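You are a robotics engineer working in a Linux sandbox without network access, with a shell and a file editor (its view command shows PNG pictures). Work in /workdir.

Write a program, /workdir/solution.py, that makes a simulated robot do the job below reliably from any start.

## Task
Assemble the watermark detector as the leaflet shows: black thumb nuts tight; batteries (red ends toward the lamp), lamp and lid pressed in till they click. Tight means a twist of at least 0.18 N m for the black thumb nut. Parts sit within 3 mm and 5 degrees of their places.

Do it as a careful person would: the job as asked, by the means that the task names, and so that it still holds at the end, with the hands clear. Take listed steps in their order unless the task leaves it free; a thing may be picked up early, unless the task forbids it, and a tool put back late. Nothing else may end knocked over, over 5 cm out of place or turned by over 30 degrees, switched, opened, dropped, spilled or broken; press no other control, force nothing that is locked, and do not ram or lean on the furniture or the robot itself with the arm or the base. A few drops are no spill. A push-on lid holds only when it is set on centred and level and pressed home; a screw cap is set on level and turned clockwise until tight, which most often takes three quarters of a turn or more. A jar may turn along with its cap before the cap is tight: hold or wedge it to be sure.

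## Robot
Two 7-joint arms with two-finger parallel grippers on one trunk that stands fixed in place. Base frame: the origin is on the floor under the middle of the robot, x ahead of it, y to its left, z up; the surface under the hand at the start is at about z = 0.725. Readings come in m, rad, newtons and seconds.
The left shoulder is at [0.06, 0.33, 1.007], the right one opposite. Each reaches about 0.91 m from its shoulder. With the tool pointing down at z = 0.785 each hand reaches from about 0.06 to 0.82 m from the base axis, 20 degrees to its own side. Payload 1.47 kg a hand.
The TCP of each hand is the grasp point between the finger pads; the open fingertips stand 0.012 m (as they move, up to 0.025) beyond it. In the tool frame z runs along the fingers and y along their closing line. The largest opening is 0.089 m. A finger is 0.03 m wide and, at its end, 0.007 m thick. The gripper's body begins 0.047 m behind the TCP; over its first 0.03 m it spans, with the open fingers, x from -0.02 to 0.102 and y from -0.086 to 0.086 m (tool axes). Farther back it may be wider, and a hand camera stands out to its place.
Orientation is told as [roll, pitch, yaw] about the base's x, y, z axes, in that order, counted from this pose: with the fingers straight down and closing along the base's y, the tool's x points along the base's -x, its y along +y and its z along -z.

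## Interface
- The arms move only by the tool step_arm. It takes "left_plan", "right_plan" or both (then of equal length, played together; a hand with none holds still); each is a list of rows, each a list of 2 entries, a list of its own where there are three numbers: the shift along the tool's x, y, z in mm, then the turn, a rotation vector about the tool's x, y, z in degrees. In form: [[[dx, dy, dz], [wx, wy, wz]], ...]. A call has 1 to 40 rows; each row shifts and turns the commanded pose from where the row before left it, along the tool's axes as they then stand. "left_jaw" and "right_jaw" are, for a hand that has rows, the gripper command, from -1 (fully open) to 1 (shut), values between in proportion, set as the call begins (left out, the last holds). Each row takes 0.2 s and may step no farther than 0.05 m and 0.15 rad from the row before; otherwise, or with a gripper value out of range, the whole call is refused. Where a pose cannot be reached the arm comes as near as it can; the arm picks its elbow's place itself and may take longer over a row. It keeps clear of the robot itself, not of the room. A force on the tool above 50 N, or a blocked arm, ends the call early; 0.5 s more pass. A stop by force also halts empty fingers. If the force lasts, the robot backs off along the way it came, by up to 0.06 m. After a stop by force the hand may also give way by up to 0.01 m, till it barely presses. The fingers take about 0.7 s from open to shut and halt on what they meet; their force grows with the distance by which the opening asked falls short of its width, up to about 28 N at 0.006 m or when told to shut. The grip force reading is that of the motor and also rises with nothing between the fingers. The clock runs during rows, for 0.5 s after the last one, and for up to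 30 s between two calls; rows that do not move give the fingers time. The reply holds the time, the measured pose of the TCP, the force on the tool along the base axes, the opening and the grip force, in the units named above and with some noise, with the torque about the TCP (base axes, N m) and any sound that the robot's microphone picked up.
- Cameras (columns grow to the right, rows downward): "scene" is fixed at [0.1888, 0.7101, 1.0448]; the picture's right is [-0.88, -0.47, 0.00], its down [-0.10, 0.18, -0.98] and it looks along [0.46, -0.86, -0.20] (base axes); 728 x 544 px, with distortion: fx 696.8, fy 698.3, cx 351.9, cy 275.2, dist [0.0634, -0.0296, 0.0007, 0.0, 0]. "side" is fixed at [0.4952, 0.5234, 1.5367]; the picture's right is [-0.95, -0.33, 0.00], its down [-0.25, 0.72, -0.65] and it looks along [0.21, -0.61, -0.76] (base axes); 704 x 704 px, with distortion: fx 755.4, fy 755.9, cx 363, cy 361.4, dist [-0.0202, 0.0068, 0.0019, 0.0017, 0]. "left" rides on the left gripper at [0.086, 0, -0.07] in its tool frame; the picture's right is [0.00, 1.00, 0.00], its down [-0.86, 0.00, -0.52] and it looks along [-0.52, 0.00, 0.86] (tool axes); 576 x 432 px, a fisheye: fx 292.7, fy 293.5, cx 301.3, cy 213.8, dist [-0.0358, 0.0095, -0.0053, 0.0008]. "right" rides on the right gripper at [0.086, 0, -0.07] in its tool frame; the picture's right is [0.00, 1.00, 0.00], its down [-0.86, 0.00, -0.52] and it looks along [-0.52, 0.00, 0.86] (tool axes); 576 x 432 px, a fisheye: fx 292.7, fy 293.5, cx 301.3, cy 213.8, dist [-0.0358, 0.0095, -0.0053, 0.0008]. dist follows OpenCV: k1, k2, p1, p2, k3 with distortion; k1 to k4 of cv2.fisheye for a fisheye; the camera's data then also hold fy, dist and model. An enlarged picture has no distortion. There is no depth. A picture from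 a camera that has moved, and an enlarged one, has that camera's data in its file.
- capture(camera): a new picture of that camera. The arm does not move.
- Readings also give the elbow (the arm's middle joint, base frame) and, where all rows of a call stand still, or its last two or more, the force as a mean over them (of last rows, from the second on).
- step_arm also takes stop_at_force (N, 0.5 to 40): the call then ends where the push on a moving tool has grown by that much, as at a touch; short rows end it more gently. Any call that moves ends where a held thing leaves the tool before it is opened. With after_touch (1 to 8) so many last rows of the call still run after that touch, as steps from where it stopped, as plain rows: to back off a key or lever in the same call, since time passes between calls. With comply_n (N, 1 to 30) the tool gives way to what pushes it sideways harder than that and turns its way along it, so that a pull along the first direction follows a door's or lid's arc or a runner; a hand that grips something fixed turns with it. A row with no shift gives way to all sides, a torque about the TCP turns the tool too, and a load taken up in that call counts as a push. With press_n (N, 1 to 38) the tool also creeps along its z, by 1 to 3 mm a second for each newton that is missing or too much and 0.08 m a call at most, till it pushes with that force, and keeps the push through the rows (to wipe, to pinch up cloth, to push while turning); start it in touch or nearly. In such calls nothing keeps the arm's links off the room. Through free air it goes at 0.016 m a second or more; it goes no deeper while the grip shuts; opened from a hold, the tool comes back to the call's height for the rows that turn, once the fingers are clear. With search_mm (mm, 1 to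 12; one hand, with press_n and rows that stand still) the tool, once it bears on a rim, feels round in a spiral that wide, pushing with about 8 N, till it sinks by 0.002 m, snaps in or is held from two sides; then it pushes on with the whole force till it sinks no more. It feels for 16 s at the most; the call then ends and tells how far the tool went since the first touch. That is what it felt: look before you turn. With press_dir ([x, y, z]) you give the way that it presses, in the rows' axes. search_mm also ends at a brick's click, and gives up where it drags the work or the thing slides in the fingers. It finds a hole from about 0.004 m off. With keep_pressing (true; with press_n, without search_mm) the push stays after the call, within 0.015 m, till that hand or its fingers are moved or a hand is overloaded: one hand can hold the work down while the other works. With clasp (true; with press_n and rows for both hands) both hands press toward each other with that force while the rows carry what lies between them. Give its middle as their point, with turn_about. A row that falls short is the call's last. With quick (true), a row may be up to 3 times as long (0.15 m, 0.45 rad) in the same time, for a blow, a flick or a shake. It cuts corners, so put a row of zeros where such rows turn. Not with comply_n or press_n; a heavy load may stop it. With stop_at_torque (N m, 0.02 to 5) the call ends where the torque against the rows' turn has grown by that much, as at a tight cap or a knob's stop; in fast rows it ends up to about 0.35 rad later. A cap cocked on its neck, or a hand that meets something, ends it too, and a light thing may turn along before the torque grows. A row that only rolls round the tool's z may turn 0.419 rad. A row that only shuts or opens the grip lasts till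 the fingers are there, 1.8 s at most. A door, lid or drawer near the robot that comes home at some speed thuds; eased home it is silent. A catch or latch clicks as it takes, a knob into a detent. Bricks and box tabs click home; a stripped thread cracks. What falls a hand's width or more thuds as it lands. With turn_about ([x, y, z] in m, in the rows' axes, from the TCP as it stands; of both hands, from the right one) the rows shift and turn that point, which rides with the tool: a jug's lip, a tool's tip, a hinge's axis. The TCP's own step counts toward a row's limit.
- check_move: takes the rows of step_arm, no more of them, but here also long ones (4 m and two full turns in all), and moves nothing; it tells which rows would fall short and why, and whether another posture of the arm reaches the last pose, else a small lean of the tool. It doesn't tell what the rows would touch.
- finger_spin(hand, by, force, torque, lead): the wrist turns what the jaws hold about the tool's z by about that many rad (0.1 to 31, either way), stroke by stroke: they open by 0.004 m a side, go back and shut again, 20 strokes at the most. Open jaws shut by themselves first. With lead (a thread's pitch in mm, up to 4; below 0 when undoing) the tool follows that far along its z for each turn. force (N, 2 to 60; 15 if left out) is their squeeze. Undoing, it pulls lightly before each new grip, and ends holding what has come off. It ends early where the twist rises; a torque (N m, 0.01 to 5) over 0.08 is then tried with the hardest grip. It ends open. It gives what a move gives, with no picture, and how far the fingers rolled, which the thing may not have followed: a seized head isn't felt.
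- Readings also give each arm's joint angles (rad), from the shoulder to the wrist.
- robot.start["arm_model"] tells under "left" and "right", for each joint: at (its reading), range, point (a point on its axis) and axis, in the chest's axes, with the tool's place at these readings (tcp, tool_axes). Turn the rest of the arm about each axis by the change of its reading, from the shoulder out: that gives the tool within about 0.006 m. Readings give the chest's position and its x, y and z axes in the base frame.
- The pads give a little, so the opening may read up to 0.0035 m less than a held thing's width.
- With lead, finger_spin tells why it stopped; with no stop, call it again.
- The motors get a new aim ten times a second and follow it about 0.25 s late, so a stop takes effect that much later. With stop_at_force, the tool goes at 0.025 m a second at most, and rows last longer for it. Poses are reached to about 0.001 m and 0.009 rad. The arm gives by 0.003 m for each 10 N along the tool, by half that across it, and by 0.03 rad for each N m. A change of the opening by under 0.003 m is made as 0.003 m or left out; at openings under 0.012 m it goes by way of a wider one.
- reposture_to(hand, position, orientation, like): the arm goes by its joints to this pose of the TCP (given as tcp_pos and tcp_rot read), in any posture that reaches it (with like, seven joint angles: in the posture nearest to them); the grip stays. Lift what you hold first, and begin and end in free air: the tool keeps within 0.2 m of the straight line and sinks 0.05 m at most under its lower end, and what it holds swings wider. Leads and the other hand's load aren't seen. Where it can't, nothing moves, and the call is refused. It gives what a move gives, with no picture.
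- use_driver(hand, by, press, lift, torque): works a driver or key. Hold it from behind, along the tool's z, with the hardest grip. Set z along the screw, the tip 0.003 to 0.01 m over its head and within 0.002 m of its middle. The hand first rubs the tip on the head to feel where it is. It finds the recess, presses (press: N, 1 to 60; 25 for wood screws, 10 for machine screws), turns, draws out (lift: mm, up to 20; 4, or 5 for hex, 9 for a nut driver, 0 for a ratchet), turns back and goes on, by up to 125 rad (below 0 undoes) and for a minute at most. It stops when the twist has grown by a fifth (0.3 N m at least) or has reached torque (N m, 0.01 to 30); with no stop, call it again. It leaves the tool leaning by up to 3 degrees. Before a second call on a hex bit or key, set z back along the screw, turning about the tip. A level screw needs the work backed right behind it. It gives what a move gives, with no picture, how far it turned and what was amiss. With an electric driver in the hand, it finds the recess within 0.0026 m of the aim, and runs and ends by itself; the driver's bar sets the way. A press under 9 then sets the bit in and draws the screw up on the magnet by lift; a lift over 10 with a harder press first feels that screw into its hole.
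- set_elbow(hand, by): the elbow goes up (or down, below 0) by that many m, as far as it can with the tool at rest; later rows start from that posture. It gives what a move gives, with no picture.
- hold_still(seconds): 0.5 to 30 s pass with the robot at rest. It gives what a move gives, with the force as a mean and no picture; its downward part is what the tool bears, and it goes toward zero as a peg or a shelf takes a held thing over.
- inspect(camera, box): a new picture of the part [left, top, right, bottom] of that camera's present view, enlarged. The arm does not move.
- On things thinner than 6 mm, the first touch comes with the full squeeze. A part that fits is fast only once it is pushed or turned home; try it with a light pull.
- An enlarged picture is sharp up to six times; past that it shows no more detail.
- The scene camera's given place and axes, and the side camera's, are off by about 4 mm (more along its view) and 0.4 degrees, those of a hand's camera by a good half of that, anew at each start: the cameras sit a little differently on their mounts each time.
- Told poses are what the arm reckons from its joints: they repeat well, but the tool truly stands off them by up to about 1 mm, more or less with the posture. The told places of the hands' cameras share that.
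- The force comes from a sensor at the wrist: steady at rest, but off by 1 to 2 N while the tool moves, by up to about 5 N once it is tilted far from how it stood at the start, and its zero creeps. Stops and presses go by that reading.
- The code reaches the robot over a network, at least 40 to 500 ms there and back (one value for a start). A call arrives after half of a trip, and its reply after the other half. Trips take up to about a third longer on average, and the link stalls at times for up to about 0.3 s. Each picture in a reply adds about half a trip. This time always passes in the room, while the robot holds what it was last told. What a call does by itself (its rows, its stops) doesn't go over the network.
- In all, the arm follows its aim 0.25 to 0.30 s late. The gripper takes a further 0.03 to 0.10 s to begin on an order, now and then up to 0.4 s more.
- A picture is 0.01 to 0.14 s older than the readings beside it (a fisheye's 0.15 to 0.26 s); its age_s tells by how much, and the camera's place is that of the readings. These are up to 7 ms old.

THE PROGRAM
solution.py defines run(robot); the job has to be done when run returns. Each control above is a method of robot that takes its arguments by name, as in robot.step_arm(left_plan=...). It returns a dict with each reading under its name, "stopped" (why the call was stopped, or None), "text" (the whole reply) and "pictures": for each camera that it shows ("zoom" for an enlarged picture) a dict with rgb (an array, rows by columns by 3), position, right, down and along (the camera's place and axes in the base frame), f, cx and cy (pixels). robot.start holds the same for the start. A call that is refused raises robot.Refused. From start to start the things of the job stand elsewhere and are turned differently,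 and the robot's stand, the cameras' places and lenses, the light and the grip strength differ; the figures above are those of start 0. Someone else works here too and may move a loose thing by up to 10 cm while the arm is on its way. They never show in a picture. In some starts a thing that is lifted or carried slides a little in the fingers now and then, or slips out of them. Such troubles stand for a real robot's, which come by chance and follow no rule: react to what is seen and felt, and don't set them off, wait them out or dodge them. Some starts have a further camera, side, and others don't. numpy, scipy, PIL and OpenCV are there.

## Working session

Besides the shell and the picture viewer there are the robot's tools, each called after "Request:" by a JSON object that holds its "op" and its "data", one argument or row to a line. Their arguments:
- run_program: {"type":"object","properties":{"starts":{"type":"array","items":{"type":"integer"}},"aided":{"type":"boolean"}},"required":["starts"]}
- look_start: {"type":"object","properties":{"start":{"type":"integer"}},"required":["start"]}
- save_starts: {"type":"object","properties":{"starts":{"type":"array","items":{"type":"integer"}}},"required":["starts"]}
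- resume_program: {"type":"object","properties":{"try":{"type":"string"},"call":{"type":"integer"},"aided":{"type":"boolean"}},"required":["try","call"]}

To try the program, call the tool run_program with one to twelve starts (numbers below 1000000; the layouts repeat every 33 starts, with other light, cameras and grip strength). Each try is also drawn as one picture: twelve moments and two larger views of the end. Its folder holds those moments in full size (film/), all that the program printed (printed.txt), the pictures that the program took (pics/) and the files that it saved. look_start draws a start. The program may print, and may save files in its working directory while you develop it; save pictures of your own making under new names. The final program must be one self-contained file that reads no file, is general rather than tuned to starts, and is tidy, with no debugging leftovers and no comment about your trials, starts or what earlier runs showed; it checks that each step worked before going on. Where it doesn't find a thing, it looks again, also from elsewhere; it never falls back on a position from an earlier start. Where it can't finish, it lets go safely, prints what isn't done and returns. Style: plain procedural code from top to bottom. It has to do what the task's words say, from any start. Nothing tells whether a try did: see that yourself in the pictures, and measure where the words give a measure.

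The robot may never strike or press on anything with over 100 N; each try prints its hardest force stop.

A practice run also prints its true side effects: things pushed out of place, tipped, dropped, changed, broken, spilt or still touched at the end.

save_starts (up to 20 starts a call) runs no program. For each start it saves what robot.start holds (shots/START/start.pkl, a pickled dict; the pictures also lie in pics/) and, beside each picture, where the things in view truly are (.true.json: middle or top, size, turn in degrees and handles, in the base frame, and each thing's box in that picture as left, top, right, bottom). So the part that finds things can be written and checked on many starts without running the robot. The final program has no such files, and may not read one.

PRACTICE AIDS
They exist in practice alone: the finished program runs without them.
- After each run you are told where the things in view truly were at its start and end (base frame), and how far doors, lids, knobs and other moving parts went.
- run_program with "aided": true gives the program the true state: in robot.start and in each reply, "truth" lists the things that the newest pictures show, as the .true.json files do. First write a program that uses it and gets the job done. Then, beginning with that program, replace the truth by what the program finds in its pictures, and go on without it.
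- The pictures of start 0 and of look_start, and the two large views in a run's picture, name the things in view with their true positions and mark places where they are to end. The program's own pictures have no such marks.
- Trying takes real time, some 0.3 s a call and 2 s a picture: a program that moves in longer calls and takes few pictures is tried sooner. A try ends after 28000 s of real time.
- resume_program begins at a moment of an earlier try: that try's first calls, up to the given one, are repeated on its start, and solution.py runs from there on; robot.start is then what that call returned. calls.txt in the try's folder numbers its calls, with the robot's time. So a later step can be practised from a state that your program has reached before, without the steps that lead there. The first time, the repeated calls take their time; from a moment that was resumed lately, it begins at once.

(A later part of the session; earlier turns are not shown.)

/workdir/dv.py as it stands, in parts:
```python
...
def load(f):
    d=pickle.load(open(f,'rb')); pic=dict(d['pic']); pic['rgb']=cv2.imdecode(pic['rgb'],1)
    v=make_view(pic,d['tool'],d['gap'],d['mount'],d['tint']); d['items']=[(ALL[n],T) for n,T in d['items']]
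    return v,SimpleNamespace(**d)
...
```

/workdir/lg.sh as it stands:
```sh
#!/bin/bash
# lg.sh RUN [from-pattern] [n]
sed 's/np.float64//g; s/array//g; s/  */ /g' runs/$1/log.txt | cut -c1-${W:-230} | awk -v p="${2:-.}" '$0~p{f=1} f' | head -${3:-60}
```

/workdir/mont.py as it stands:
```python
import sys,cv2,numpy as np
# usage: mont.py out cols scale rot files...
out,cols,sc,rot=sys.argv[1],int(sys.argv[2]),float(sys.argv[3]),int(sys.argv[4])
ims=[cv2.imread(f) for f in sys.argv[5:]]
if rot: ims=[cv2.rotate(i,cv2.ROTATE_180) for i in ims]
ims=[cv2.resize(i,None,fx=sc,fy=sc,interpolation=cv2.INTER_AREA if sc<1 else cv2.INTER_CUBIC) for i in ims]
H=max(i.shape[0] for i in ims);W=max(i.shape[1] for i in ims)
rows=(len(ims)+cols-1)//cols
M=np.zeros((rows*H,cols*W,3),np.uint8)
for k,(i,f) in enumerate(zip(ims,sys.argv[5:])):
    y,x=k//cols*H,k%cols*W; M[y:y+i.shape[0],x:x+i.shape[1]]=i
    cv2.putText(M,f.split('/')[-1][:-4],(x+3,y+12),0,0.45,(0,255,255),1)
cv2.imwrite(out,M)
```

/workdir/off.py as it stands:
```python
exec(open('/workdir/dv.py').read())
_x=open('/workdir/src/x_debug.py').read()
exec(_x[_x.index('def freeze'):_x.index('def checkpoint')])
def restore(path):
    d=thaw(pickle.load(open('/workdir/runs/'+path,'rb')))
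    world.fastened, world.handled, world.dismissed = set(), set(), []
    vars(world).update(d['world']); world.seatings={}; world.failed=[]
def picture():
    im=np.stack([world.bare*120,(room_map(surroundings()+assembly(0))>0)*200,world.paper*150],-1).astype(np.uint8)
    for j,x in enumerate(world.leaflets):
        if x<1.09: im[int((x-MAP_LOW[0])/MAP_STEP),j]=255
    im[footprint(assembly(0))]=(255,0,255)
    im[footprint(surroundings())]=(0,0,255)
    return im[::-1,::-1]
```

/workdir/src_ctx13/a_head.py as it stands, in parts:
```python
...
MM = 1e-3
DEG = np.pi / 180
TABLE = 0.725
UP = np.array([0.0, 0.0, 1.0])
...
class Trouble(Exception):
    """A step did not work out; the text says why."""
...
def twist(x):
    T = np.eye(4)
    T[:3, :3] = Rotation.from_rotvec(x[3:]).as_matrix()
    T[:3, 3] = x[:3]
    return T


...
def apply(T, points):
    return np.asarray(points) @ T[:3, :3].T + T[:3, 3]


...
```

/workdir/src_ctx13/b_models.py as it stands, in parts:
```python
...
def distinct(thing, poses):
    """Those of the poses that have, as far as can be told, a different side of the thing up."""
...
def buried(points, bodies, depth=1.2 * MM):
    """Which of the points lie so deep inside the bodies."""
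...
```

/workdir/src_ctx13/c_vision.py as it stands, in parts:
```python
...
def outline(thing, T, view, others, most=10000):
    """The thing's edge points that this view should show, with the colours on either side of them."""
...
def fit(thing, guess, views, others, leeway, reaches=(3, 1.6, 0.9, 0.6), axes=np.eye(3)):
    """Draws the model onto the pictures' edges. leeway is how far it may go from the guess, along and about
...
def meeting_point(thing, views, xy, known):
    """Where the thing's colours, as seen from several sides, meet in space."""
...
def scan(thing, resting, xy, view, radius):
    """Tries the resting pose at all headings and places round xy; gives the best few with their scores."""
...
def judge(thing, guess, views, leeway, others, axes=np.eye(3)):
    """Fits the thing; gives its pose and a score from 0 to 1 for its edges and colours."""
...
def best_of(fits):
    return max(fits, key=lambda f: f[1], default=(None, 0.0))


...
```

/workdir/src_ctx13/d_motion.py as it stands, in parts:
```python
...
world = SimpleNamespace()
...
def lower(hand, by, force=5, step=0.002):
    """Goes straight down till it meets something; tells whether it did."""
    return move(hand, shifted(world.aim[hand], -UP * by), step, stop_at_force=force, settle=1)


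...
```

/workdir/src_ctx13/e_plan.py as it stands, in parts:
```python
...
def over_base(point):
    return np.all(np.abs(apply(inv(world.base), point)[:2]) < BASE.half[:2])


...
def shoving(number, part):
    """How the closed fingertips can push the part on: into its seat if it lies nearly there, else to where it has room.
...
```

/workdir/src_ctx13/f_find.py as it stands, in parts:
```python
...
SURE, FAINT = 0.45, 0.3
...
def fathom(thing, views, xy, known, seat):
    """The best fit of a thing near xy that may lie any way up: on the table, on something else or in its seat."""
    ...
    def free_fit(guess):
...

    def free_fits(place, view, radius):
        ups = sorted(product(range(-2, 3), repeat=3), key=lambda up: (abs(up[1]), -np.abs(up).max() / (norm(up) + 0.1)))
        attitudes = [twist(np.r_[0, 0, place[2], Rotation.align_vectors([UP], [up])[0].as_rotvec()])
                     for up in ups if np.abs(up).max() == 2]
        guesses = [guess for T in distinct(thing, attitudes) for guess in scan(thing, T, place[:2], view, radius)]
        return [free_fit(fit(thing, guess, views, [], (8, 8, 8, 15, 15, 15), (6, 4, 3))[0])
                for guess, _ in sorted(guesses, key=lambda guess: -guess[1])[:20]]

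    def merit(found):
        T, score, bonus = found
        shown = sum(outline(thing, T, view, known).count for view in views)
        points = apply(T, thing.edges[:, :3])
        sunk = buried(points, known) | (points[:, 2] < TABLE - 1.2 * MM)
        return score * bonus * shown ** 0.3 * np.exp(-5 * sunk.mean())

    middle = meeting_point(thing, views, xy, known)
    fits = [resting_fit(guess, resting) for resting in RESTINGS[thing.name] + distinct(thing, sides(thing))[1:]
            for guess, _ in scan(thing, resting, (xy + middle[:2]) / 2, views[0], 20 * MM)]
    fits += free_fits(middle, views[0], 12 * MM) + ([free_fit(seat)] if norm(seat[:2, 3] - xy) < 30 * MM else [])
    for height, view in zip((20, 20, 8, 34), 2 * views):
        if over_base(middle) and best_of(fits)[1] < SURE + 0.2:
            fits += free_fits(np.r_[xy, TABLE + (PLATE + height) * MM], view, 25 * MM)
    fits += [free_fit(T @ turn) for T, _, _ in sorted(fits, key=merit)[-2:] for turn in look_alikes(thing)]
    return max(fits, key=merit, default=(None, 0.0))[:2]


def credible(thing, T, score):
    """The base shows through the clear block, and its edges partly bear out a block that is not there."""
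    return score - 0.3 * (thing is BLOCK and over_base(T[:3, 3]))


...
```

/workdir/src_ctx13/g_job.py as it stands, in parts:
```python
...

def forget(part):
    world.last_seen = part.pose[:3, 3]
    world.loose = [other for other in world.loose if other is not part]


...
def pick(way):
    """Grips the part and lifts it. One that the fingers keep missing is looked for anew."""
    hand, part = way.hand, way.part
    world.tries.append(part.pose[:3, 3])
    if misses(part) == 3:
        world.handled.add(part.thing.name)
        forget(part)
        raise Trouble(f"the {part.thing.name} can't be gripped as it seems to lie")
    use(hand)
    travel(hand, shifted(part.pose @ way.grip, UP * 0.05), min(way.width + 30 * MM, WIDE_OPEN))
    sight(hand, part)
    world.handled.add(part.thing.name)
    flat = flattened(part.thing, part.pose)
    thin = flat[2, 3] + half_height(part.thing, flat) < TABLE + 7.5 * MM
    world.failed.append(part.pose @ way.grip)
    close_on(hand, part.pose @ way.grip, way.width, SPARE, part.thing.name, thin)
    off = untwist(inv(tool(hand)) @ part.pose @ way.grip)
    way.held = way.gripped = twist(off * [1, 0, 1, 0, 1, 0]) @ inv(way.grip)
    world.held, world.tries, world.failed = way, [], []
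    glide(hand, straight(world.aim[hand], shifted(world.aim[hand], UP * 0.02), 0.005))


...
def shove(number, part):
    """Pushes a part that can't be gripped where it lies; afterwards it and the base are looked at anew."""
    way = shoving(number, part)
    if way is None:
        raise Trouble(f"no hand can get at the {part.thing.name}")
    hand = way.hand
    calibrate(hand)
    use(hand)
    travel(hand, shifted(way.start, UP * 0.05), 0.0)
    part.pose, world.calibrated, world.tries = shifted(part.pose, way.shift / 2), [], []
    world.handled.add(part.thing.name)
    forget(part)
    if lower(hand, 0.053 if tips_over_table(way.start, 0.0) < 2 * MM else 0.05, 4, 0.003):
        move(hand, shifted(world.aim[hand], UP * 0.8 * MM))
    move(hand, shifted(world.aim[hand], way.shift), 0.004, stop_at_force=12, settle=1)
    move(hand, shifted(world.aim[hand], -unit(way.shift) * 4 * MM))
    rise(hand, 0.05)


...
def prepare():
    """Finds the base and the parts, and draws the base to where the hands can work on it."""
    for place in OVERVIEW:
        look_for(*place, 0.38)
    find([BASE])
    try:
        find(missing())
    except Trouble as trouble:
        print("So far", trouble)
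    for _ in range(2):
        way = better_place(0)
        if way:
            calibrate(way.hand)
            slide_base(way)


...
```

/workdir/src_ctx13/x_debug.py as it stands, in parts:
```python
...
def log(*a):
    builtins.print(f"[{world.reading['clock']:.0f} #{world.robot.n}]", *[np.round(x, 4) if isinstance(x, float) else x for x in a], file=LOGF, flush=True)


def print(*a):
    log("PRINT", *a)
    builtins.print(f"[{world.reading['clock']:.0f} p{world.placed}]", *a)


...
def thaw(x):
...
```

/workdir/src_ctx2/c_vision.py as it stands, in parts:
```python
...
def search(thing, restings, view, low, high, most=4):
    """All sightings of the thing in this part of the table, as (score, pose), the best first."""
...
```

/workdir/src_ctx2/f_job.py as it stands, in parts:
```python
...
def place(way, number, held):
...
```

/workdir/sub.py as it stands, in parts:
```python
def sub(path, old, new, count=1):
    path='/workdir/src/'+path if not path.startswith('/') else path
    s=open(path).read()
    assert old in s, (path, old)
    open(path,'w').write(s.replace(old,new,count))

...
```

Request:
{"op": "run_program", "data": {
  "starts": [17,19,3,5]
}}

```text
start 17: the program ran to its end; ended at 1073 s after 352 calls; force stops 0; side effects: clamp frame was dropped, not set down; picture: runs/051_start17/film.png
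truly, at the start (base frame, m): detector base middle [0.661, 0.052, 0.758], turned 89.0 degrees; stamp plate middle [0.503, -0.09, 0.729], turned -82.0 degrees; clear acrylic block middle [0.584, -0.235, 0.735], turned -95.0 degrees; blue clamp frame middle [0.696, -0.213, 0.74], turned -105.0 degrees; green filter slide middle [0.733, 0.205, 0.756], turned -106.0 degrees; black thumb nut middle [0.526, 0.078, 0.731], turned -67.0 degrees; black thumb nut middle [0.468, -0.299, 0.731], turned 103.0 degrees; orange lamp plug middle [0.597, 0.222, 0.741], turned -92.0 degrees; battery middle [0.638, 0.296, 0.736], turned -88.0 degrees; battery middle [0.69, 0.298, 0.736], turned -88.0 degrees; grey battery lid middle [0.512, 0.176, 0.734], turned 110.0 degrees; battery rest middle [0.663, 0.297, 0.729], turned -88.0 degrees; orange index tab middle [0.52, -0.405, 0.738], turned -99.0 degrees; purple index tab middle [0.595, -0.405, 0.738], turned -81.0 degrees; frame rest middle [0.696, -0.213, 0.731], turned -105.0 degrees; filter holder middle [0.733, 0.205, 0.735], turned -16.0 degrees
truly, at the end (base frame, m): detector base middle [0.66, 0.052, 0.758], turned 89.0 degrees; stamp plate middle [0.661, 0.115, 0.751], turned -91.0 degrees; clear acrylic block middle [0.662, 0.115, 0.765], turned 89.0 degrees; blue clamp frame middle [0.616, 0.12, 0.759], turned 90.0 degrees; green filter slide middle [0.733, 0.205, 0.756], turned -106.0 degrees; black thumb nut middle [0.528, 0.076, 0.738], turned -113.0 degrees; black thumb nut middle [0.468, -0.299, 0.731], turned 103.0 degrees; orange lamp plug middle [0.597, 0.222, 0.741], turned -92.0 degrees; battery middle [0.638, 0.296, 0.736], turned -88.0 degrees; battery middle [0.69, 0.298, 0.736], turned -88.0 degrees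; grey battery lid middle [0.503, 0.18, 0.734], turned 107.0 degrees; green index tab middle [0.52, -0.47, 0.738], turned -88.0 degrees; orange index tab middle [0.52, -0.405, 0.738], turned -99.0 degrees; comb rail middle [0.59, -0.543, 0.759], turned 0.0 degrees; red index tab middle [0.595, -0.47, 0.738], turned -83.0 degrees; purple index tab middle [0.595, -0.405, 0.738], turned -81.0 degrees
[226 p2] Trouble: DROP blue clamp frame 11/21
[373 p2] Trouble: DROP blue clamp frame 14/18
[502 p2] Trouble: DROP blue clamp frame 20/25
[564 p2] Trouble: DROP blue clamp frame 5/10
[628 p2] Trouble: DROP blue clamp frame 5/14
[691 p2] Trouble: DROP blue clamp frame 8/14
[754 p2] Trouble: DROP blue clamp frame 8/13
[840 p2] Trouble: no hand can get at the blue clamp frame
[868 p2] Trouble: no hand can get at the blue clamp frame
[878 p2] Trouble: no hand can get at the blue clamp frame
[887 p2] Trouble: no hand can get at the blue clamp frame
[896 p2] Trouble: no hand can get at the blue clamp frame
[905 p2] Trouble: no hand can get at the blue clamp frame
[914 p2] Trouble: no hand can get at the blue clamp frame
[922 p2] Trouble: no hand can get at the blue clamp frame
[932 p2] Trouble: no hand can get at the blue clamp frame
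[941 p2] Trouble: no hand can get at the blue clamp frame
[950 p2] Trouble: no hand can get at the blue clamp frame
[959 p2] Trouble: no hand can get at the blue clamp frame
[968 p2] Trouble: no hand can get at the blue clamp frame
[978 p2] Trouble: no hand can get at the blue clamp frame
[987 p2] Trouble: no hand can get at the blue clamp frame
[996 p2] Trouble: no hand can get at the blue clamp frame
[1005 p2] Trouble: no hand can get at the blue clamp frame
[1015 p2] Trouble: no hand can get at the blue clamp frame
[1024 p2] Trouble: no hand can get at the blue clamp frame
[1033 p2] Trouble: no hand can get at the blue clamp frame
[1042 p2] Trouble: no hand can get at the blue clamp frame
[1051 p2] Trouble: no hand can get at the blue clamp frame
[1060 p2] Trouble: no hand can get at the blue clamp frame
[1060 p2] GIVEN UP blue clamp frame

start 19: the program ran to its end; ended at 1268 s after 409 calls; force stops 0; side effects: none; picture: runs/051_start19/film.png
truly, at the start (base frame, m): detector base middle [0.621, -0.033, 0.758], turned 6.0 degrees; stamp plate middle [0.63, -0.183, 0.729], turned -110.0 degrees; clear acrylic block middle [0.527, -0.21, 0.735], turned -92.0 degrees; blue clamp frame middle [0.725, -0.194, 0.74], turned -88.0 degrees; green filter slide middle [0.669, 0.112, 0.756], turned -90.0 degrees; black thumb nut middle [0.776, -0.307, 0.731], turned -130.0 degrees; black thumb nut middle [0.787, 0.133, 0.731], turned 174.0 degrees; orange lamp plug middle [0.75, 0.179, 0.741], turned -98.0 degrees; battery middle [0.694, 0.276, 0.736], turned -93.0 degrees; battery middle [0.746, 0.274, 0.736], turned -93.0 degrees; grey battery lid middle [0.533, 0.285, 0.734], turned 125.0 degrees; battery rest middle [0.719, 0.275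, 0.729], turned -93.0 degrees; filter holder middle [0.669, 0.112, 0.735], turned 0.0 degrees; orange index tab middle [0.57, -0.405, 0.738], turned -99.0 degrees; frame rest middle [0.725, -0.194, 0.731], turned -88.0 degrees
truly, at the end (base frame, m): detector base middle [0.61, -0.033, 0.758], turned 4.0 degrees; stamp plate middle [0.672, -0.029, 0.751], turned -176.0 degrees; clear acrylic block middle [0.673, -0.029, 0.765], turned -176.0 degrees; blue clamp frame middle [0.672, -0.028, 0.778], turned 4.0 degrees; green filter slide middle [0.669, 0.112, 0.756], turned -90.0 degrees; black thumb nut middle [0.776, -0.307, 0.731], turned -130.0 degrees; black thumb nut middle [0.787, 0.133, 0.731], turned 174.0 degrees; orange lamp plug middle [0.75, 0.179, 0.741], turned -98.0 degrees; battery middle [0.694, 0.276, 0.736], turned -93.0 degrees; battery middle [0.746, 0.274, 0.736], turned -93.0 degrees; grey battery lid middle [0.533, 0.285, 0.734], turned 125.0 degrees; green index tab middle [0.57, -0.47, 0.738], turned -88.0 degrees; orange index tab middle [0.57, -0.405, 0.738], turned -99.0 degrees; comb rail middle [0.64, -0.543, 0.759], turned 0.0 degrees; red index tab middle [0.645, -0.47, 0.738], turned -83.0 degrees; purple index tab middle [0.645, -0.405, 0.738], turned -81.0 degrees
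[154 p2] Trouble: DROP blue clamp frame 16/21
[226 p2] Trouble: DROP blue clamp frame 14/32
[277 p2] Trouble: DROP blue clamp frame 9/22
[397 p2] Trouble: DROP blue clamp frame 33/38
[796 p2] Trouble: DROP blue clamp frame 6/10
[905 p2] Trouble: DROP blue clamp frame 3/10
[964 p2] Trouble: the right hand was stopped on its way (stopped in row 4 (right hand): the held thing left the tool; the commanded pose is now the measured one)
[1026 p2] Trouble: the right hand was stopped on its way (stopped in row 4 (right hand): the held thing left the tool; the commanded pose is now the measured one)
[1093 p2] Trouble: DROP blue clamp frame 5/9
[1162 p2] Trouble: the right hand was stopped on its way (stopped in row 16 (right hand): the held thing left the tool; the commanded pose is now the measured one)
[1214 p2] Trouble: the fingers met something on the way down to the blue clamp frame

start 3: the program ran to its end; ended at 1419 s after 417 calls; force stops 0; side effects: none; picture: runs/051_start3/film.png
truly, at the start (base frame, m): detector base middle [0.579, 0.066, 0.758], turned -151.0 degrees; stamp plate middle [0.526, -0.17, 0.729], turned -80.0 degrees; clear acrylic block middle [0.501, -0.288, 0.735], turned -63.0 degrees; blue clamp frame middle [0.634, -0.163, 0.74], turned -80.0 degrees; green filter slide middle [0.667, 0.214, 0.756], turned -92.0 degrees; black thumb nut middle [0.431, -0.022, 0.731], turned 10.0 degrees; black thumb nut middle [0.563, -0.336, 0.731], turned -175.0 degrees; orange lamp plug middle [0.561, 0.246, 0.741], turned -53.0 degrees; battery middle [0.621, 0.322, 0.736], turned -105.0 degrees; battery middle [0.672, 0.309, 0.736], turned -105.0 degrees; grey battery lid middle [0.406, 0.289, 0.734], turned 31.0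 degrees; frame rest middle [0.634, -0.163, 0.731], turned -80.0 degrees; orange index tab middle [0.47, -0.405, 0.738], turned -99.0 degrees; filter holder middle [0.667, 0.214, 0.735], turned -2.0 degrees; battery rest middle [0.646, 0.316, 0.729], turned -105.0 degrees; purple index tab middle [0.545, -0.405, 0.738], turned -82.0 degrees
truly, at the end (base frame, m): detector base middle [0.548, 0.17, 0.758], turned 170.0 degrees; stamp plate middle [0.487, 0.181, 0.751], turned -10.0 degrees; clear acrylic block middle [0.487, 0.182, 0.765], turned -10.0 degrees; blue clamp frame middle [0.487, 0.182, 0.778], turned 170.0 degrees; green filter slide middle [0.669, 0.223, 0.756], turned -99.0 degrees; black thumb nut middle [0.431, -0.022, 0.731], turned 10.0 degrees; black thumb nut middle [0.563, -0.336, 0.731], turned -175.0 degrees; orange lamp plug middle [0.561, 0.246, 0.741], turned -53.0 degrees; battery middle [0.621, 0.322, 0.736], turned -105.0 degrees; battery middle [0.672, 0.309, 0.736], turned -105.0 degrees; grey battery lid middle [0.406, 0.289, 0.734], turned 31.0 degrees; green index tab middle [0.47, -0.47, 0.738], turned -88.0 degrees; orange index tab middle [0.47, -0.405, 0.738], turned -99.0 degrees; comb rail middle [0.54, -0.543, 0.759], turned 0.0 degrees; red index tab middle [0.545, -0.47, 0.738], turned -83.0 degrees; purple index tab middle [0.545, -0.405, 0.738], turned -82.0 degrees
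[162 p2] Trouble: DROP blue clamp frame 25/35
[270 p2] Trouble: DROP blue clamp frame 24/33
[328 p2] Trouble: DROP blue clamp frame 8/13
[835 p2] Trouble: the base is not where it was
[997 p2] Trouble: DROP blue clamp frame 22/33
[1057 p2] Trouble: DROP blue clamp frame 33/41
[1113 p2] Trouble: DROP blue clamp frame 6/10
[1272 p2] Trouble: DROP blue clamp frame 19/36

start 5: the program ran to its end; ended at 860 s after 364 calls; force stops 0; side effects: clamp frame was dropped, not set down; picture: runs/051_start5/film.png
truly, at the start (base frame, m): detector base middle [0.475, 0.005, 0.758], turned -81.0 degrees; stamp plate middle [0.415, -0.196, 0.729], turned -87.0 degrees; clear acrylic block middle [0.542, -0.16, 0.735], turned -69.0 degrees; blue clamp frame middle [0.644, -0.098, 0.74], turned -109.0 degrees; green filter slide middle [0.645, 0.147, 0.756], turned -60.0 degrees; black thumb nut middle [0.678, -0.184, 0.731], turned 109.0 degrees; black thumb nut middle [0.57, -0.27, 0.731], turned 8.0 degrees; orange lamp plug middle [0.397, 0.185, 0.741], turned -95.0 degrees; battery middle [0.543, 0.323, 0.736], turned -86.0 degrees; battery middle [0.595, 0.327, 0.736], turned -86.0 degrees; grey battery lid middle [0.627, 0.022, 0.734], turned -21.0 degrees; battery rest middle [0.568, 0.325, 0.729], turned -86.0 degrees; filter holder middle [0.645, 0.147, 0.735], turned 30.0 degrees; orange index tab middle [0.42, -0.405, 0.738], turned -99.0 degrees; purple index tab middle [0.495, -0.405, 0.738], turned -81.0 degrees; blue index tab middle [0.57, -0.405, 0.738], turned -98.0 degrees
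truly, at the end (base frame, m): detector base middle [0.475, 0.005, 0.758], turned -81.0 degrees; stamp plate middle [0.485, -0.056, 0.751], turned -81.0 degrees; clear acrylic block middle [0.485, -0.057, 0.765], turned -81.0 degrees; blue clamp frame middle [0.485, -0.056, 0.778], turned 99.0 degrees; green filter slide middle [0.645, 0.147, 0.756], turned -60.0 degrees; black thumb nut middle [0.678, -0.184, 0.731], turned 109.0 degrees; black thumb nut middle [0.57, -0.27, 0.731], turned 8.0 degrees; orange lamp plug middle [0.397, 0.185, 0.741], turned -95.0 degrees; battery middle [0.543, 0.323, 0.736], turned -86.0 degrees; battery middle [0.595, 0.327, 0.736], turned -86.0 degrees; grey battery lid middle [0.627, 0.022, 0.734], turned -21.0 degrees; green index tab middle [0.42, -0.47, 0.738], turned -88.0 degrees; orange index tab middle [0.42, -0.405, 0.738], turned -99.0 degrees; comb rail middle [0.49, -0.543, 0.759], turned 0.0 degrees; red index tab middle [0.495, -0.47, 0.738], turned -83.0 degrees; purple index tab middle [0.495, -0.405, 0.738], turned -81.0 degrees
[234 p2] Trouble: DROP blue clamp frame 28/33
[290 p2] Trouble: DROP blue clamp frame 7/13
[421 p2] Trouble: DROP blue clamp frame 9/14
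[475 p2] Trouble: DROP blue clamp frame 6/12
[606 p2] Trouble: DROP blue clamp frame 8/15
[727 p2] Trouble: DROP blue clamp frame 8/12
[786 p2] Trouble: DROP blue clamp frame 6/12
```

```bash
cd /workdir && python3 - <<'E'
import glob,re
n=0
for f in sorted(glob.glob('runs/0[2-4]*/log.txt')):
    L=open(f).read().splitlines()
    if any('DROP' in l for l in L): continue
    closed=None; step=None
    for i,l in enumerate(L):
        m=re.match(r'\[(\d+) ',l)
        if not m: continue
        t=int(m.group(1))
        if ' closed ' in l: closed=t; cl=i
        if ' STEP ' in l: step=l.split('STEP')[1][:22]
        if 'held thing left' in l and ' play ' in l and closed:
            meas=sum('measure' in x for x in L[cl:i])
            z=re.search(r'tcp \[([^\]]*)\]',l).group(1).split()
            # what next
            nxt=next((x for x in L[i:] if ' closed ' in x or 'seat_height' in x),'')
            n+=1
            if meas or 'seat_height' in nxt:
                print(f[5:-8],step,t-closed,'s meas',meas,z[2],'next:', 'SEATED' if 'seat_height' in nxt else 'repick')
print(n)
E
W=210 ./lg.sh 051_start17 'DROP blue clamp frame 8/13' 12 | grep -v calib
```

```text
022_start24  4 black thumb nut 111 s meas 0 806.9 next: SEATED
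022_start5  4 black thumb nut 115 s meas 0 806.6 next: SEATED
45
[754 #263] PRINT Trouble: DROP blue clamp frame 8/13
[759 #266] STEP 2 blue clamp frame
[762 #268] wide v058_wide
[772 #272] fathom ['v059_fathom', 'v060_fathom'] blue clamp frame [616.5 121.7] score 0.3949 (([616.33, 120.04, 752.77]), 'up', ([-0.17, -0.68, -0.72]), 'heading', -81)
[799 #276] fathom ['v061_fathom', 'v062_fathom'] blue clamp frame [661.04 114.18] score 0.221 (([634.04, 121.02, 769.99]), 'up', ([-0.1, -0.8, -0.6]), 'heading', -92)
[832 #278] wide v063_wide
[840 #282] fathom ['v064_fathom', 'v065_fathom'] blue clamp frame [619. 129.2] score 0.4526 (([627.32, 119.35, 728. ]), 'up', ([0., 0., 1.]), 'heading', 90)
[840 #282] FOUND blue clamp frame [627.32 119.35 728. ] 90
[840 #282] way None
```

```bash
cd /workdir/runs/051_start17 && python3 ../../mont.py /tmp/m.png 3 0.6 1 v059_fathom.jpg v060_fathom.jpg v061_fathom.jpg v062_fathom.jpg v064_fathom.jpg v065_fathom.jpg; cd /workdir; grep -l 'dropped' runs/*/printed.txt runs/*/calls.txt | head; cat t30.py; cat t31.py
```

```text
exec(open('/workdir/off.py').read())
restore('046_start227/cp_0.pk')
for nm in ['v040','v045','v049']:
    d=thaw(pickle.load(open(f'runs/046_start227/{nm}_fathom.known','rb')))
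    views=[load(f'runs/046_start227/{n}.pkl')[0] for n in d['names']]
    thing,xy,known,seat=d['thing'],d['xy'],d['known'],d['seat']
    mid=meeting_point(thing,views,xy,known)
    print(nm,'xy',xy*1000,'mid',mid*1000)
    best=None
    for yaw in (2,-88,92,182,103,13,-77,193):
        for side in sides(thing):
            T=pose((0.594,0.038,0),yaw*DEG)@at_height(side,0.767)
            T2,s=judge(thing,T,views,(5,5,5,10,10,10),known)
            if best is None or s>best[0]: best=(s,T2,yaw,side[2,:3])
    T=best[1]
    print('  near truth',best[0],T[:3,3]*1000,T[2,:3],best[2])
    print('  share',fit(thing,T,views,known,(5,5,5,10,10,10))[1],'colour',[colour_match(thing,T,v,known) for v in views])
    for v in views:
        pts=apply(T,np.array([(0,0,-4),(0,0,4),(17,0,4),(-20,0,0),(20,0,0),(0,24,0),(0,-24,0)])*MM)
        vis=cast([(thing.solids,T)],v.camera[:3,3],pts)[0]>norm(pts-v.camera[:3,3],axis=1)-0.001
        print('   tints',sample(v.tint,pixels(v,pts))[vis].round(2).tolist())
    pts=apply(T,thing.edges[:,:3])
    print('  buried',buried(pts,known).mean(),buried(pts,known,-4*MM).any())
exec(open('/workdir/off.py').read())
import re,os
part=int(sys.argv[1]); pats=sys.argv[2:]
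files=sorted(f for p in pats for f in glob.glob(f'runs/{p}/*.known'))
for i,f in enumerate(files):
    if i%2!=part: continue
    run=os.path.dirname(f)
    d=thaw(pickle.load(open(f,'rb')))
    L=[load(f'{run}/{n}.pkl') for n in d['names']]
    views=[l[0] for l in L]; world.base=L[0][1].base
    thing,xy,known,seat=d['thing'],d['xy'],d['known'],d.get('seat',np.eye(4))
    if norm(xy-world.base[:2,3])>0.14: continue
    line=[l for l in open(run+'/log.txt') if d['names'][0] in l][0]
    old=float(re.search(r'score ([\d.]+)',line).group(1))
    if old>0.65: continue
    if not over_base(meeting_point(thing,views,xy,known)): continue
    t=time.time(); T,s=fathom(thing,views,xy,known,seat)
    To=L[0][1].items[0][1] if L[0][1].items else np.eye(4)
    print(f[5:-13],thing.name,'old %.2f new %.2f'%(old,s),T[:3,3]*1000,T[2,:3],'moved %.1f'%(norm(T[:3,3]-To[:3,3])*1000),'t %.1f'%(time.time()-t),'over',over_base(T[:3,3]),flush=True)
    pickle.dump(T,open(f+'.new','wb'))
```

View /tmp/m.png

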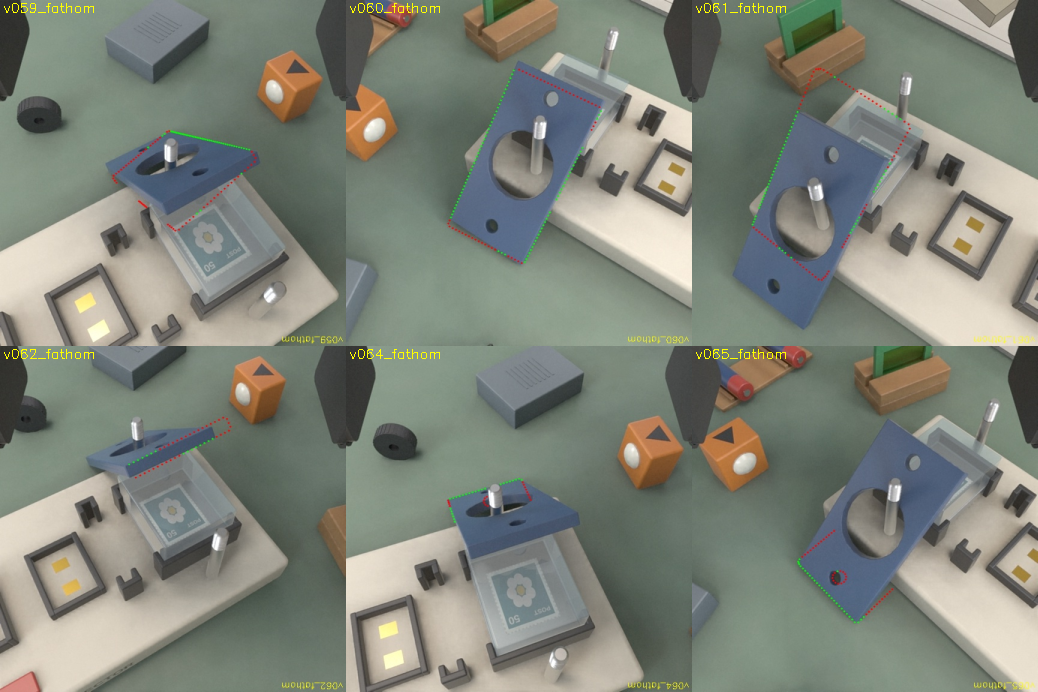

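```bash
cd /workdir && cat off.py; sed -n '/^def fit(/,/^def blobs/p' src/c_vision.py; sed -n '/^def scan/,$p' src/c_vision.py
```

```text
exec(open('/workdir/dv.py').read())
_x=open('/workdir/src/x_debug.py').read()
exec(_x[_x.index('def freeze'):_x.index('def checkpoint')])
def restore(path):
    d=thaw(pickle.load(open('/workdir/runs/'+path,'rb')))
    world.fastened, world.handled, world.dismissed = set(), set(), []
    vars(world).update(d['world']); world.seatings={}; world.failed=[]
def picture():
    im=np.stack([world.bare*120,(room_map(surroundings()+assembly(0))>0)*200,world.paper*150],-1).astype(np.uint8)
    for j,x in enumerate(world.leaflets):
        if x<1.09: im[int((x-MAP_LOW[0])/MAP_STEP),j]=255
    im[footprint(assembly(0))]=(255,0,255)
    im[footprint(surroundings())]=(0,0,255)
    return im[::-1,::-1]
def fit(thing, guess, views, others, leeway, reaches=(3, 1.6, 0.9, 0.6), axes=np.eye(3)):
    """Draws the model onto the pictures' edges. leeway is how far it may go from the guess, along and about
    the axes, in mm and degrees. Gives the pose and the share of its edges that the pictures bear out."""
    stiffness = np.diag(1 / (np.array(leeway) * np.repeat([MM, DEG], 3)) ** 2)
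    frame = np.eye(4)
    frame[:3, :3], frame[:3, 3] = axes, guess[:3, 3]
    local = inv(frame) @ guess
    x, share = np.zeros(6), 0.0
    for reach in reaches:
        T, columns = frame @ twist(x) @ local, []
        for view in views:
            seen = outline(thing, T, view, others + [view.hand])
            if seen.count < 10:
                return guess, 0.0
            target, across, _, found, pixel = find_edges(view, seen, reach * MM)
            points = apply(inv(T), seen.place)
            columns.append([found, np.full(seen.count, pixel)] + [
                ((pixels(view, apply(frame @ twist(x + dx) @ local, points)) - target) * across).sum(1)
                for dx in np.r_[np.zeros((1, 6)), np.eye(6) * 1e-4]])
        found, pixel, miss, *moved = np.concatenate(columns, 1)
        slope, dx = (np.array(moved) - miss).T / 1e-4, np.zeros(6)
        for width in (1, 0.5, 0.3, 0.2, 0.2):
            scatter = np.maximum(width * reach * MM, 0.4 * pixel)
            weight = found / (1 + ((miss + slope @ dx) / scatter) ** 2) ** 2 / np.maximum(0.3 * MM, 0.7 * pixel) ** 2
            dx = -np.linalg.solve(slope.T @ (slope * weight[:, None]) + stiffness,
                                  slope.T @ (weight * miss) + stiffness @ x)
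        x = x + dx
        share = np.mean(found * (np.abs(miss + slope @ dx) < np.maximum(0.35 * MM, 0.8 * pixel)))
    return frame @ twist(x) @ local, share


def colour_match(thing, T, view, others):
    """How well the picture's colours agree with the thing standing there, from 0 to 1. Its sides may be in shade."""
    eye, radius = view.camera[:3, 3], norm(thing.half)
    grid = np.stack(np.meshgrid(*[np.linspace(-radius, radius, 44)] * 2), -1).reshape(-1, 2)
    points = T[:3, 3] + grid @ view.camera[:3, :2].T
    depth, owner, colour = cast([(thing.solids, T)] + others + [view.hand], eye, points)
    uv = pixels(view, points)
    mine = (owner >= 0) & (owner < len(thing.solids)) & in_picture(view, uv) & (colour != COLOUR_INDEX["open"])
    if mine.sum() < 8:
        return 0.0
    height = np.minimum(depth, 1) * unit(points - eye)[:, 2]
    steep = np.hypot(*np.gradient(height.reshape(44, 44), radius / 22)).ravel() > 0.4
    shades = np.multiply.outer(np.outer([0, 0.5, 1], steep[mine]), SHADE)
    match = np.minimum(3 * likeness(sample(view.tint, uv[mine]) - shades, colour[mine]).max(0), 1)
    if thing is BLOCK:
        match[cast(others, eye, points[mine])[1] >= 0] = 1
    return np.mean(match) * np.mean([match[colour[mine] == c].mean() for c in set(colour[mine])]) ** 0.5


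def plane(z, low, high, step):
    x, y = np.meshgrid(np.arange(low[0], high[0], step), np.arange(low[1], high[1], step), indexing="ij")
    return np.stack([x, y, np.full_like(x, z)], -1)


def top_view(view, points):
    """The picture laid onto a level plane of points: colours, and where it shows that plane at all."""
    uv, coarse = pixels(view, points), points[::3, ::3]
    hidden = cast([view.hand], view.camera[:3, 3], coarse.reshape(-1, 3))[1].reshape(coarse.shape[:2]) >= 0
    hidden = np.kron(maximum_filter(hidden, 3), np.ones((3, 3), bool))[:uv.shape[0], :uv.shape[1]]
    return sample(view.tint, uv), in_picture(view, uv) & ~hidden


def resemblance(thing, view, points, known):
    """How much each point of the plane looks like the thing, and how much like the table or a known body."""
    tint, shown = top_view(view, points)
    table = likeness(tint, COLOUR_INDEX["table"]) * shown
    tint = tint - cv2.blur(tint * table[..., None], (51, 51)) / (cv2.blur(table, (51, 51))[..., None] + 0.02)
    like = np.max([likeness(tint, COLOUR_INDEX[colour]) for colour in thing.cues], 0) * shown
    _, owner, colour = (x.reshape(shown.shape) for x in cast(known, view.camera[:3, 3], points.reshape(-1, 3)))
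    usual = likeness(tint, colour) * (owner >= 0) * shown
    return np.maximum(like - usual, 0), np.maximum(table, usual)


def blobs(thing, view, low, high, known):
def scan(thing, resting, xy, view, radius):
    """Tries the resting pose at all headings and places round xy; gives the best few with their scores."""
    size = norm(thing.half)
    step = max(MM, size / 55)
    z = resting[2, 3] + 0.5 * half_height(thing, resting)
    slack, margin = int(radius / step), int(1.5 * size / step) + 4
    low = np.array(xy) - (slack + margin) * step
    tint, shown = top_view(view, plane(z, low, low + (2 * (slack + margin) + 0.5) * step, step))
    smooth = cv2.GaussianBlur(tint * np.float32([2, 2, 0.8]), (0, 0), 0.9)
    gx, gy = np.gradient(smooth, axis=0), np.gradient(smooth, axis=1)
    edges = np.array([norm(gx * np.cos(a) + gy * np.sin(a), axis=2) for a in np.arange(8) * np.pi / 8])
    edges = np.maximum(edges - 0.7 * np.roll(edges, 4, 0), 0)
    faint = 0.01 + 0.05 * norm(COLOUR_TABLE[thing.solids[0].colour, :3] * [2, 2, 0.8])
    edges = (edges / (edges + faint) * shown).astype(np.float32)
    likes = {s.colour: np.float32(0.5) * likeness(tint, s.colour) * shown for s in thing.solids}
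    eye, width = view.camera[:3, 3], 2 * slack + 1
    period = max(thing.period, DEG) if abs(resting[2, 2]) > 0.99 else 2 * np.pi
    tries = []
    for yaw in np.arange(0, period - 1e-6, min(2.5 * step / size, 7.5 * DEG)):
        T = pose((xy[0], xy[1], 0), yaw) @ resting
        seen = outline(thing, T, view, [], most=700)
        if seen.count < 8:
            continue
        edge, beside, inside = ((eye + (p - eye) * ((z - eye[2]) / (p[:, 2:] - eye[2])))[:, :2] for p in (
            seen.place, seen.place + seen.along * MM, seen.place - seen.out * 1.5 * MM))
        ways = np.round(np.arctan2(*(beside - edge).T[::-1]) / (np.pi / 8) + 4).astype(int) % 8
        edge, inside = (np.clip(np.round((p - low) / step).astype(int) - slack, 0, 2 * margin) for p in (edge, inside))
        score = np.zeros((width, width), np.float32)
        for way, (i, j), (k, m), colour in zip(ways, edge, inside, seen.inner):
            score += edges[way, i:i + width, j:j + width]
            score += likes[colour][k:k + width, m:m + width]
        best = np.unravel_index(score.argmax(), score.shape)
        tries.append((score.max() / seen.count, yaw, shifted(T, np.r_[(np.array(best) - slack) * step, 0])))
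    chosen = []
    for score, yaw, T in sorted(tries, key=lambda t: -t[0]):
        apart = all(abs((yaw - other + period / 2) % period - period / 2) > 0.5 for _, other, _ in chosen)
        if apart and len(chosen) < 2 and score > 0.85 * max(t[0] for t in tries):
            chosen.append((score, yaw, T))
    return [(T, score) for score, _, T in chosen]


def judge(thing, guess, views, leeway, others, axes=np.eye(3)):
    """Fits the thing; gives its pose and a score from 0 to 1 for its edges and colours."""
    T, share = fit(thing, guess, views, others, leeway, axes=axes)
    scores = []
    for view in views:
        whole = outline(thing, T, view, others + [view.hand]).count / (1 + outline(
            thing, T, SimpleNamespace(**{**vars(view), "camera": facing(view.camera, T[:3, 3])}), others).count)
        scores.append(share * colour_match(thing, T, view, others) * min(1.0, 0.3 + whole))
    return T, np.mean(scores)


def best_of(fits):
    return max(fits, key=lambda f: f[1], default=(None, 0.0))


def facing(camera, point):
    """The camera turned on the spot so as to look at the point."""
    T = camera.copy()
    T[:3, :3] = Rotation.align_vectors([point - camera[:3, 3]], [camera[:3, 2]])[0].as_matrix() @ camera[:3, :3]
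    return T
```

```bash
cd /workdir && cat > t35.py <<'E'
exec(open('/workdir/off.py').read())
restore('051_start17/cp_2.pk')
for nm in ['v059','v061','v064']:
    d=thaw(pickle.load(open(f'runs/051_start17/{nm}_fathom.known','rb')))
    L=[load(f'runs/051_start17/{n}.pkl') for n in d['names']]
    views=[l[0] for l in L]; world.base=L[0][1].base
    thing,xy,known,seat=d['thing'],d['xy'],d['known'],d['seat']
    T=L[0][1].items[0][1]
    print(nm,'mid',meeting_point(thing,views,xy,known)*1000)
    pts=apply(T,thing.edges[:,:3]); print(' sunk',buried(pts,known).mean())
    for rnd in range(3):
        t=time.time()
        c=[]
        for k in range(6):
          for s in (-1,1):
            g=T@twist(np.eye(6)[k]*s*(8*MM if k<3 else 12*DEG))
            g=fit(thing,g,views,[],(12,12,12,20,20,20),(9,6,4,3))[0]
            c.append(judge(thing,g,views,(5,5,5,10,10,10),known))
        T,s=best_of(c); print('  ',rnd,round(s,2),T[:3,3]*1000,T[2,:3],round(time.time()-t,1), np.round(sorted(x[1] for x in c)[-5:],2))
E
python3 t35.py
```

```text
v059 mid [598.5 125.7 729. ]
 sunk 0.08552631578947369
   0 0.8 [615.7  119.02 759.52] [ 0.01 -0.68 -0.74] 2.1 [0.8 0.8 0.8 0.8 0.8]
   1 0.8 [615.7  119.02 759.52] [ 0.01 -0.68 -0.74] 2.1 [0.8 0.8 0.8 0.8 0.8]
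   2 0.8 [615.7  119.02 759.52] [ 0.01 -0.68 -0.74] 2.1 [0.8 0.8 0.8 0.8 0.8]
v061 mid [641.04 118.18 785.  ]
 sunk 0.1162280701754386
   0 0.38 [626.56 118.64 770.3 ] [-0.   -0.71 -0.7 ] 1.9 [0.22 0.22 0.22 0.32 0.38]
   1 0.83 [615.85 118.87 759.73] [ 0.01 -0.68 -0.74] 1.9 [0.38 0.38 0.38 0.38 0.83]
   2 0.83 [615.85 118.87 759.73] [ 0.01 -0.68 -0.74] 1.9 [0.83 0.83 0.83 0.83 0.83]
v064 mid [601.  127.2 729. ]
 sunk 0.4758771929824561
   0 0.44 [627.04 118.98 722.24] [-0.    0.15  0.99] 2.2 [0.27 0.27 0.28 0.42 0.44]
   1 0.45 [628.11 119.43 725.31] [-0.01  0.08  1.  ] 2.1 [0.24 0.26 0.4  0.41 0.45]
   2 0.39 [627.13 119.73 723.08] [-0.01  0.13  0.99] 2.3 [0.23 0.24 0.27 0.27 0.39]
```

```bash
cd /workdir && cat > /tmp/e.py <<'E'
from sub import sub
sub('f_find.py', '''    def free_fits(place, view, radius):
        ups = sorted(product(range(-2, 3), repeat=3), key=lambda up: (abs(up[1]), -np.abs(up).max() / (norm(up) + 0.1)))
        attitudes = [twist(np.r_[0, 0, place[2], Rotation.align_vectors([UP], [up])[0].as_rotvec()])
                     for up in ups if np.abs(up).max() == 2]
        guesses = [guess for T in distinct(thing, attitudes) for guess in scan(thing, T, place[:2], view, radius)]
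        return [free_fit(fit(thing, guess, views, [], (8, 8, 8, 15, 15, 15), (6, 4, 3))[0])
                for guess, _ in sorted(guesses, key=lambda guess: -guess[1])[:20]]

    def merit(found):
        T, score, bonus = found
        shown = sum(outline(thing, T, view, known).count for view in views)
        points = apply(T, thing.edges[:, :3])
        sunk = buried(points, known) | (points[:, 2] < TABLE - 1.2 * MM)
        return score * bonus * shown ** 0.3 * np.exp(-5 * sunk.mean())
''', '''    def free_fits(place, view, radius):
        ups = sorted(product(range(-2, 3), repeat=3), key=lambda up: (abs(up[1]), -np.abs(up).max() / (norm(up) + 0.1)))
        attitudes = [twist(np.r_[0, 0, place[2], Rotation.align_vectors([UP], [up])[0].as_rotvec()])
                     for up in ups if np.abs(up).max() == 2]
        guesses = [guess for T in distinct(thing, attitudes) for guess in scan(thing, T, place[:2], view, radius)]
        return [free_fit(fit(thing, guess, views, [], (8, 8, 8, 15, 15, 15), (6, 4, 3))[0])
                for guess, _ in sorted(guesses, key=lambda guess: -guess[1])[:20]]

    def fits_around(T):
        jogs = np.r_[np.eye(6), -np.eye(6)] * np.repeat([8 * MM, 12 * DEG], 3)
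        return [free_fit(fit(thing, T @ twist(jog), views, [], (12, 12, 12, 20, 20, 20), (9, 6, 4, 3))[0])
                for jog in jogs]

    def sunk(T):
        points = apply(T, thing.edges[:, :3])
        return np.mean(buried(points, known) | (points[:, 2] < TABLE - 1.2 * MM))

    def merit(found):
        T, score, bonus = found
        return score * bonus * sum(outline(thing, T, view, known).count for view in views) ** 0.3 * np.exp(-5 * sunk(T))
''')
sub('f_find.py', '''    return max(fits, key=merit, default=(None, 0.0))[:2]
''', '''    for _ in range(2):
        fits = [found for found in sorted(fits, key=merit)[-1:] if sunk(found[0]) < 0.25]
        if fits and 0.15 < fits[0][1] < SURE + 0.2:
            fits += fits_around(fits[0][0])
    return max(fits, key=merit, default=(None, 0.0))[:2]
''')
sub('g_job.py', '''    way = shoving(number, part)
    if way is None:
        raise Trouble(f"no hand can get at the {part.thing.name}")
''', '''    way = shoving(number, part)
    world.handled.add(part.thing.name)
    if way is None:
        forget(part)
        raise Trouble(f"no hand can get at the {part.thing.name}")
''')
sub('g_job.py', '''[], []
    world.handled.add(part.thing.name)
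    forget(part)
    if lower(''', '''[], []
    forget(part)
    if lower(''')
E
PYTHONPATH=. python3 /tmp/e.py && ./build.sh && cat dv.py | head -20; cat > t36.py <<'E'
exec(open('/workdir/off.py').read())
import re,os
part=int(sys.argv[1]); N=int(sys.argv[2]); pats=sys.argv[3:]
files=sorted(f for p in pats for f in glob.glob(f'runs/{p}/*.known'))
todo=[]
for f in files:
    run=os.path.dirname(f)
    name=os.path.basename(f)[:-6]
    line=[l for l in open(run+'/log.txt') if name in l][0]
    old=float(re.search(r'score ([\d.]+)',line).group(1))
    if 0.15<old<0.65: todo.append((f,run,old))
print(len(files),len(todo),flush=True)
for i,(f,run,old) in enumerate(todo):
    if i%N!=part: continue
    d=thaw(pickle.load(open(f,'rb')))
    L=[load(f'{run}/{n}.pkl') for n in d['names']]
    views=[l[0] for l in L]; world.base=L[0][1].base
    thing,xy,known,seat=d['thing'],d['xy'],d['known'],d.get('seat',np.eye(4))
    t=time.time(); T,s=fathom(thing,views,xy,known,seat)
    To=L[0][1].items[0][1] if L[0][1].items else np.eye(4)
    if T is None: T=np.eye(4)
    print(f[5:-13],thing.name[-6:],'old %.2f new %.2f'%(old,credible(thing,T,s)),(T[:3,3]*1000).round(),T[2,:3],'moved %.1f'%(norm(T[:3,3]-To[:3,3])*1000),'t %.0f'%(time.time()-t),'over',over_base(T[:3,3]),flush=True)
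    pickle.dump(T,open(f+'.new','wb'))
E
nproc; (OMP_NUM_THREADS=1 python3 t36.py 0 2 '051*' '048*' '046*' '043*' > /tmp/r0.txt 2>&1 &); (OMP_NUM_THREADS=1 python3 t36.py 1 2 '051*' '048*' '046*' '043*' > /tmp/r1.txt 2>&1 &); sleep 60; cat /tmp/r0.txt
```

```text
import glob,pickle,json,time,sys
exec(''.join(open(f).read() for f in sorted(glob.glob('/workdir/src/[a-g]_*.py'))))
np.set_printoptions(precision=2, suppress=True, linewidth=250)
ALL={t.name:t for t in (BASE,STAMP,BLOCK,FRAME,NUT,FILTER,LAMP,BATTERY,LID)}
def load(f):
    d=pickle.load(open(f,'rb')); pic=dict(d['pic']); pic['rgb']=cv2.imdecode(pic['rgb'],1)
    v=make_view(pic,d['tool'],d['gap'],d['mount'],d['tint']); d['items']=[(ALL[n],T) for n,T in d['items']]
    return v,SimpleNamespace(**d)
def six(T): return untwist(T)*np.repeat([1000,57.3],3)
def draw(view,items,others=[],gamma=0.7):
    im=(255*(view.rgb[...,::-1]/255)**gamma).astype(np.uint8).copy()
    for th,T in items:
        seen=outline(th,T,view,[o for o in others if o[0] is not th.solids]+[view.hand])
        if seen.count<3: continue
        _,_,off,found,px=find_edges(view,seen,0.6*MM)
        for a,o,f in zip(pixels(view,seen.place),off,found): cv2.circle(im,(int(a[0]*16),int(a[1]*16)),16,(0,255,0) if f and abs(o)<max(.35*MM,.8*px) else (0,0,255),-1,cv2.LINE_AA,4)
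    return im
def montage(ims,cols,out='/tmp/m.png',sc=1):
    H=max(i.shape[0] for i in ims);W=max(i.shape[1] for i in ims)
    M=np.zeros(((len(ims)+cols-1)//cols*H,cols*W,3),np.uint8)
2
384 127
043_start214/v048  frame old 0.42 new 0.58 [ 516. -186.  735.] [-0.29  0.    0.96] moved 0.0 t 21 over False
043_start214/v058  frame old 0.46 new 0.64 [ 509. -209.  735.] [-0.28 -0.    0.96] moved 0.0 t 19 over False
```

```bash
cd /workdir && grep -c 'does not go into' runs/03[7-9]*/log.txt runs/04[0-6]*/log.txt | grep -v ':0'; python3 - <<'E'
import glob,re,collections
for pat in ['runs/03[7-9]*','runs/04[036]*','runs/048*']:
    C=collections.defaultdict(list)
    for f in glob.glob(pat+'/log.txt'):
        step=None;n=0
        for l in open(f):
            if ' STEP ' in l: step=l.split('STEP')[1].strip()[2:]; n=0
            if ' closed ' in l: n=0
            if 'measure' in l: n+=1
            if ('seat_height' in l or 'does not go' in l) and n: C[step].append(n-2); n=0
    print(pat)
    for k,v in C.items(): print('  ',k,len(v),sorted(collections.Counter(v).items()))
E
sleep 500; cat /tmp/r0.txt /tmp/r1.txt | wc -l
```

```text
runs/038_start181/log.txt:1
runs/045_start5/log.txt:1
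runs/03[7-9]*
   stamp plate 34 [(1, 31), (2, 3)]
   clear acrylic block 34 [(1, 16), (2, 3), (4, 9), (6, 3), (7, 1), (10, 2)]
   blue clamp frame 34 [(1, 34)]
   black thumb nut 68 [(1, 65), (2, 3)]
   green filter slide 34 [(1, 23), (2, 6), (4, 1), (6, 3), (8, 1)]
   orange lamp plug 34 [(1, 22), (2, 6), (4, 4), (5, 1), (13, 1)]
   battery 69 [(1, 67), (2, 1), (14, 1)]
   grey battery lid 34 [(1, 31), (2, 3)]
runs/04[036]*
   stamp plate 35 [(1, 29), (2, 6)]
   clear acrylic block 35 [(1, 18), (2, 1), (3, 1), (4, 7), (6, 5), (10, 1), (12, 2)]
   blue clamp frame 34 [(1, 33), (2, 1)]
   black thumb nut 68 [(1, 63), (2, 3), (3, 1), (4, 1)]
   green filter slide 34 [(1, 26), (2, 3), (4, 4), (10, 1)]
   orange lamp plug 34 [(1, 21), (2, 6), (4, 5), (7, 1), (10, 1)]
   battery 68 [(1, 68)]
   grey battery lid 34 [(1, 28), (2, 4), (4, 1), (7, 1)]
runs/048*
   stamp plate 8 [(1, 8)]
   clear acrylic block 8 [(1, 6), (2, 1), (3, 1)]
   blue clamp frame 7 [(1, 7)]
   green filter slide 8 [(1, 5), (2, 3)]
   orange lamp plug 7 [(1, 4), (3, 2), (13, 1)]
   battery 16 [(1, 15), (2, 1)]
   grey battery lid 10 [(1, 5), (2, 1), (3, 1), (10, 1), (14, 2)]
48
```

```bash
cd /workdir && sleep 570; cat /tmp/r0.txt /tmp/r1.txt | wc -l
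```

```text
88
```

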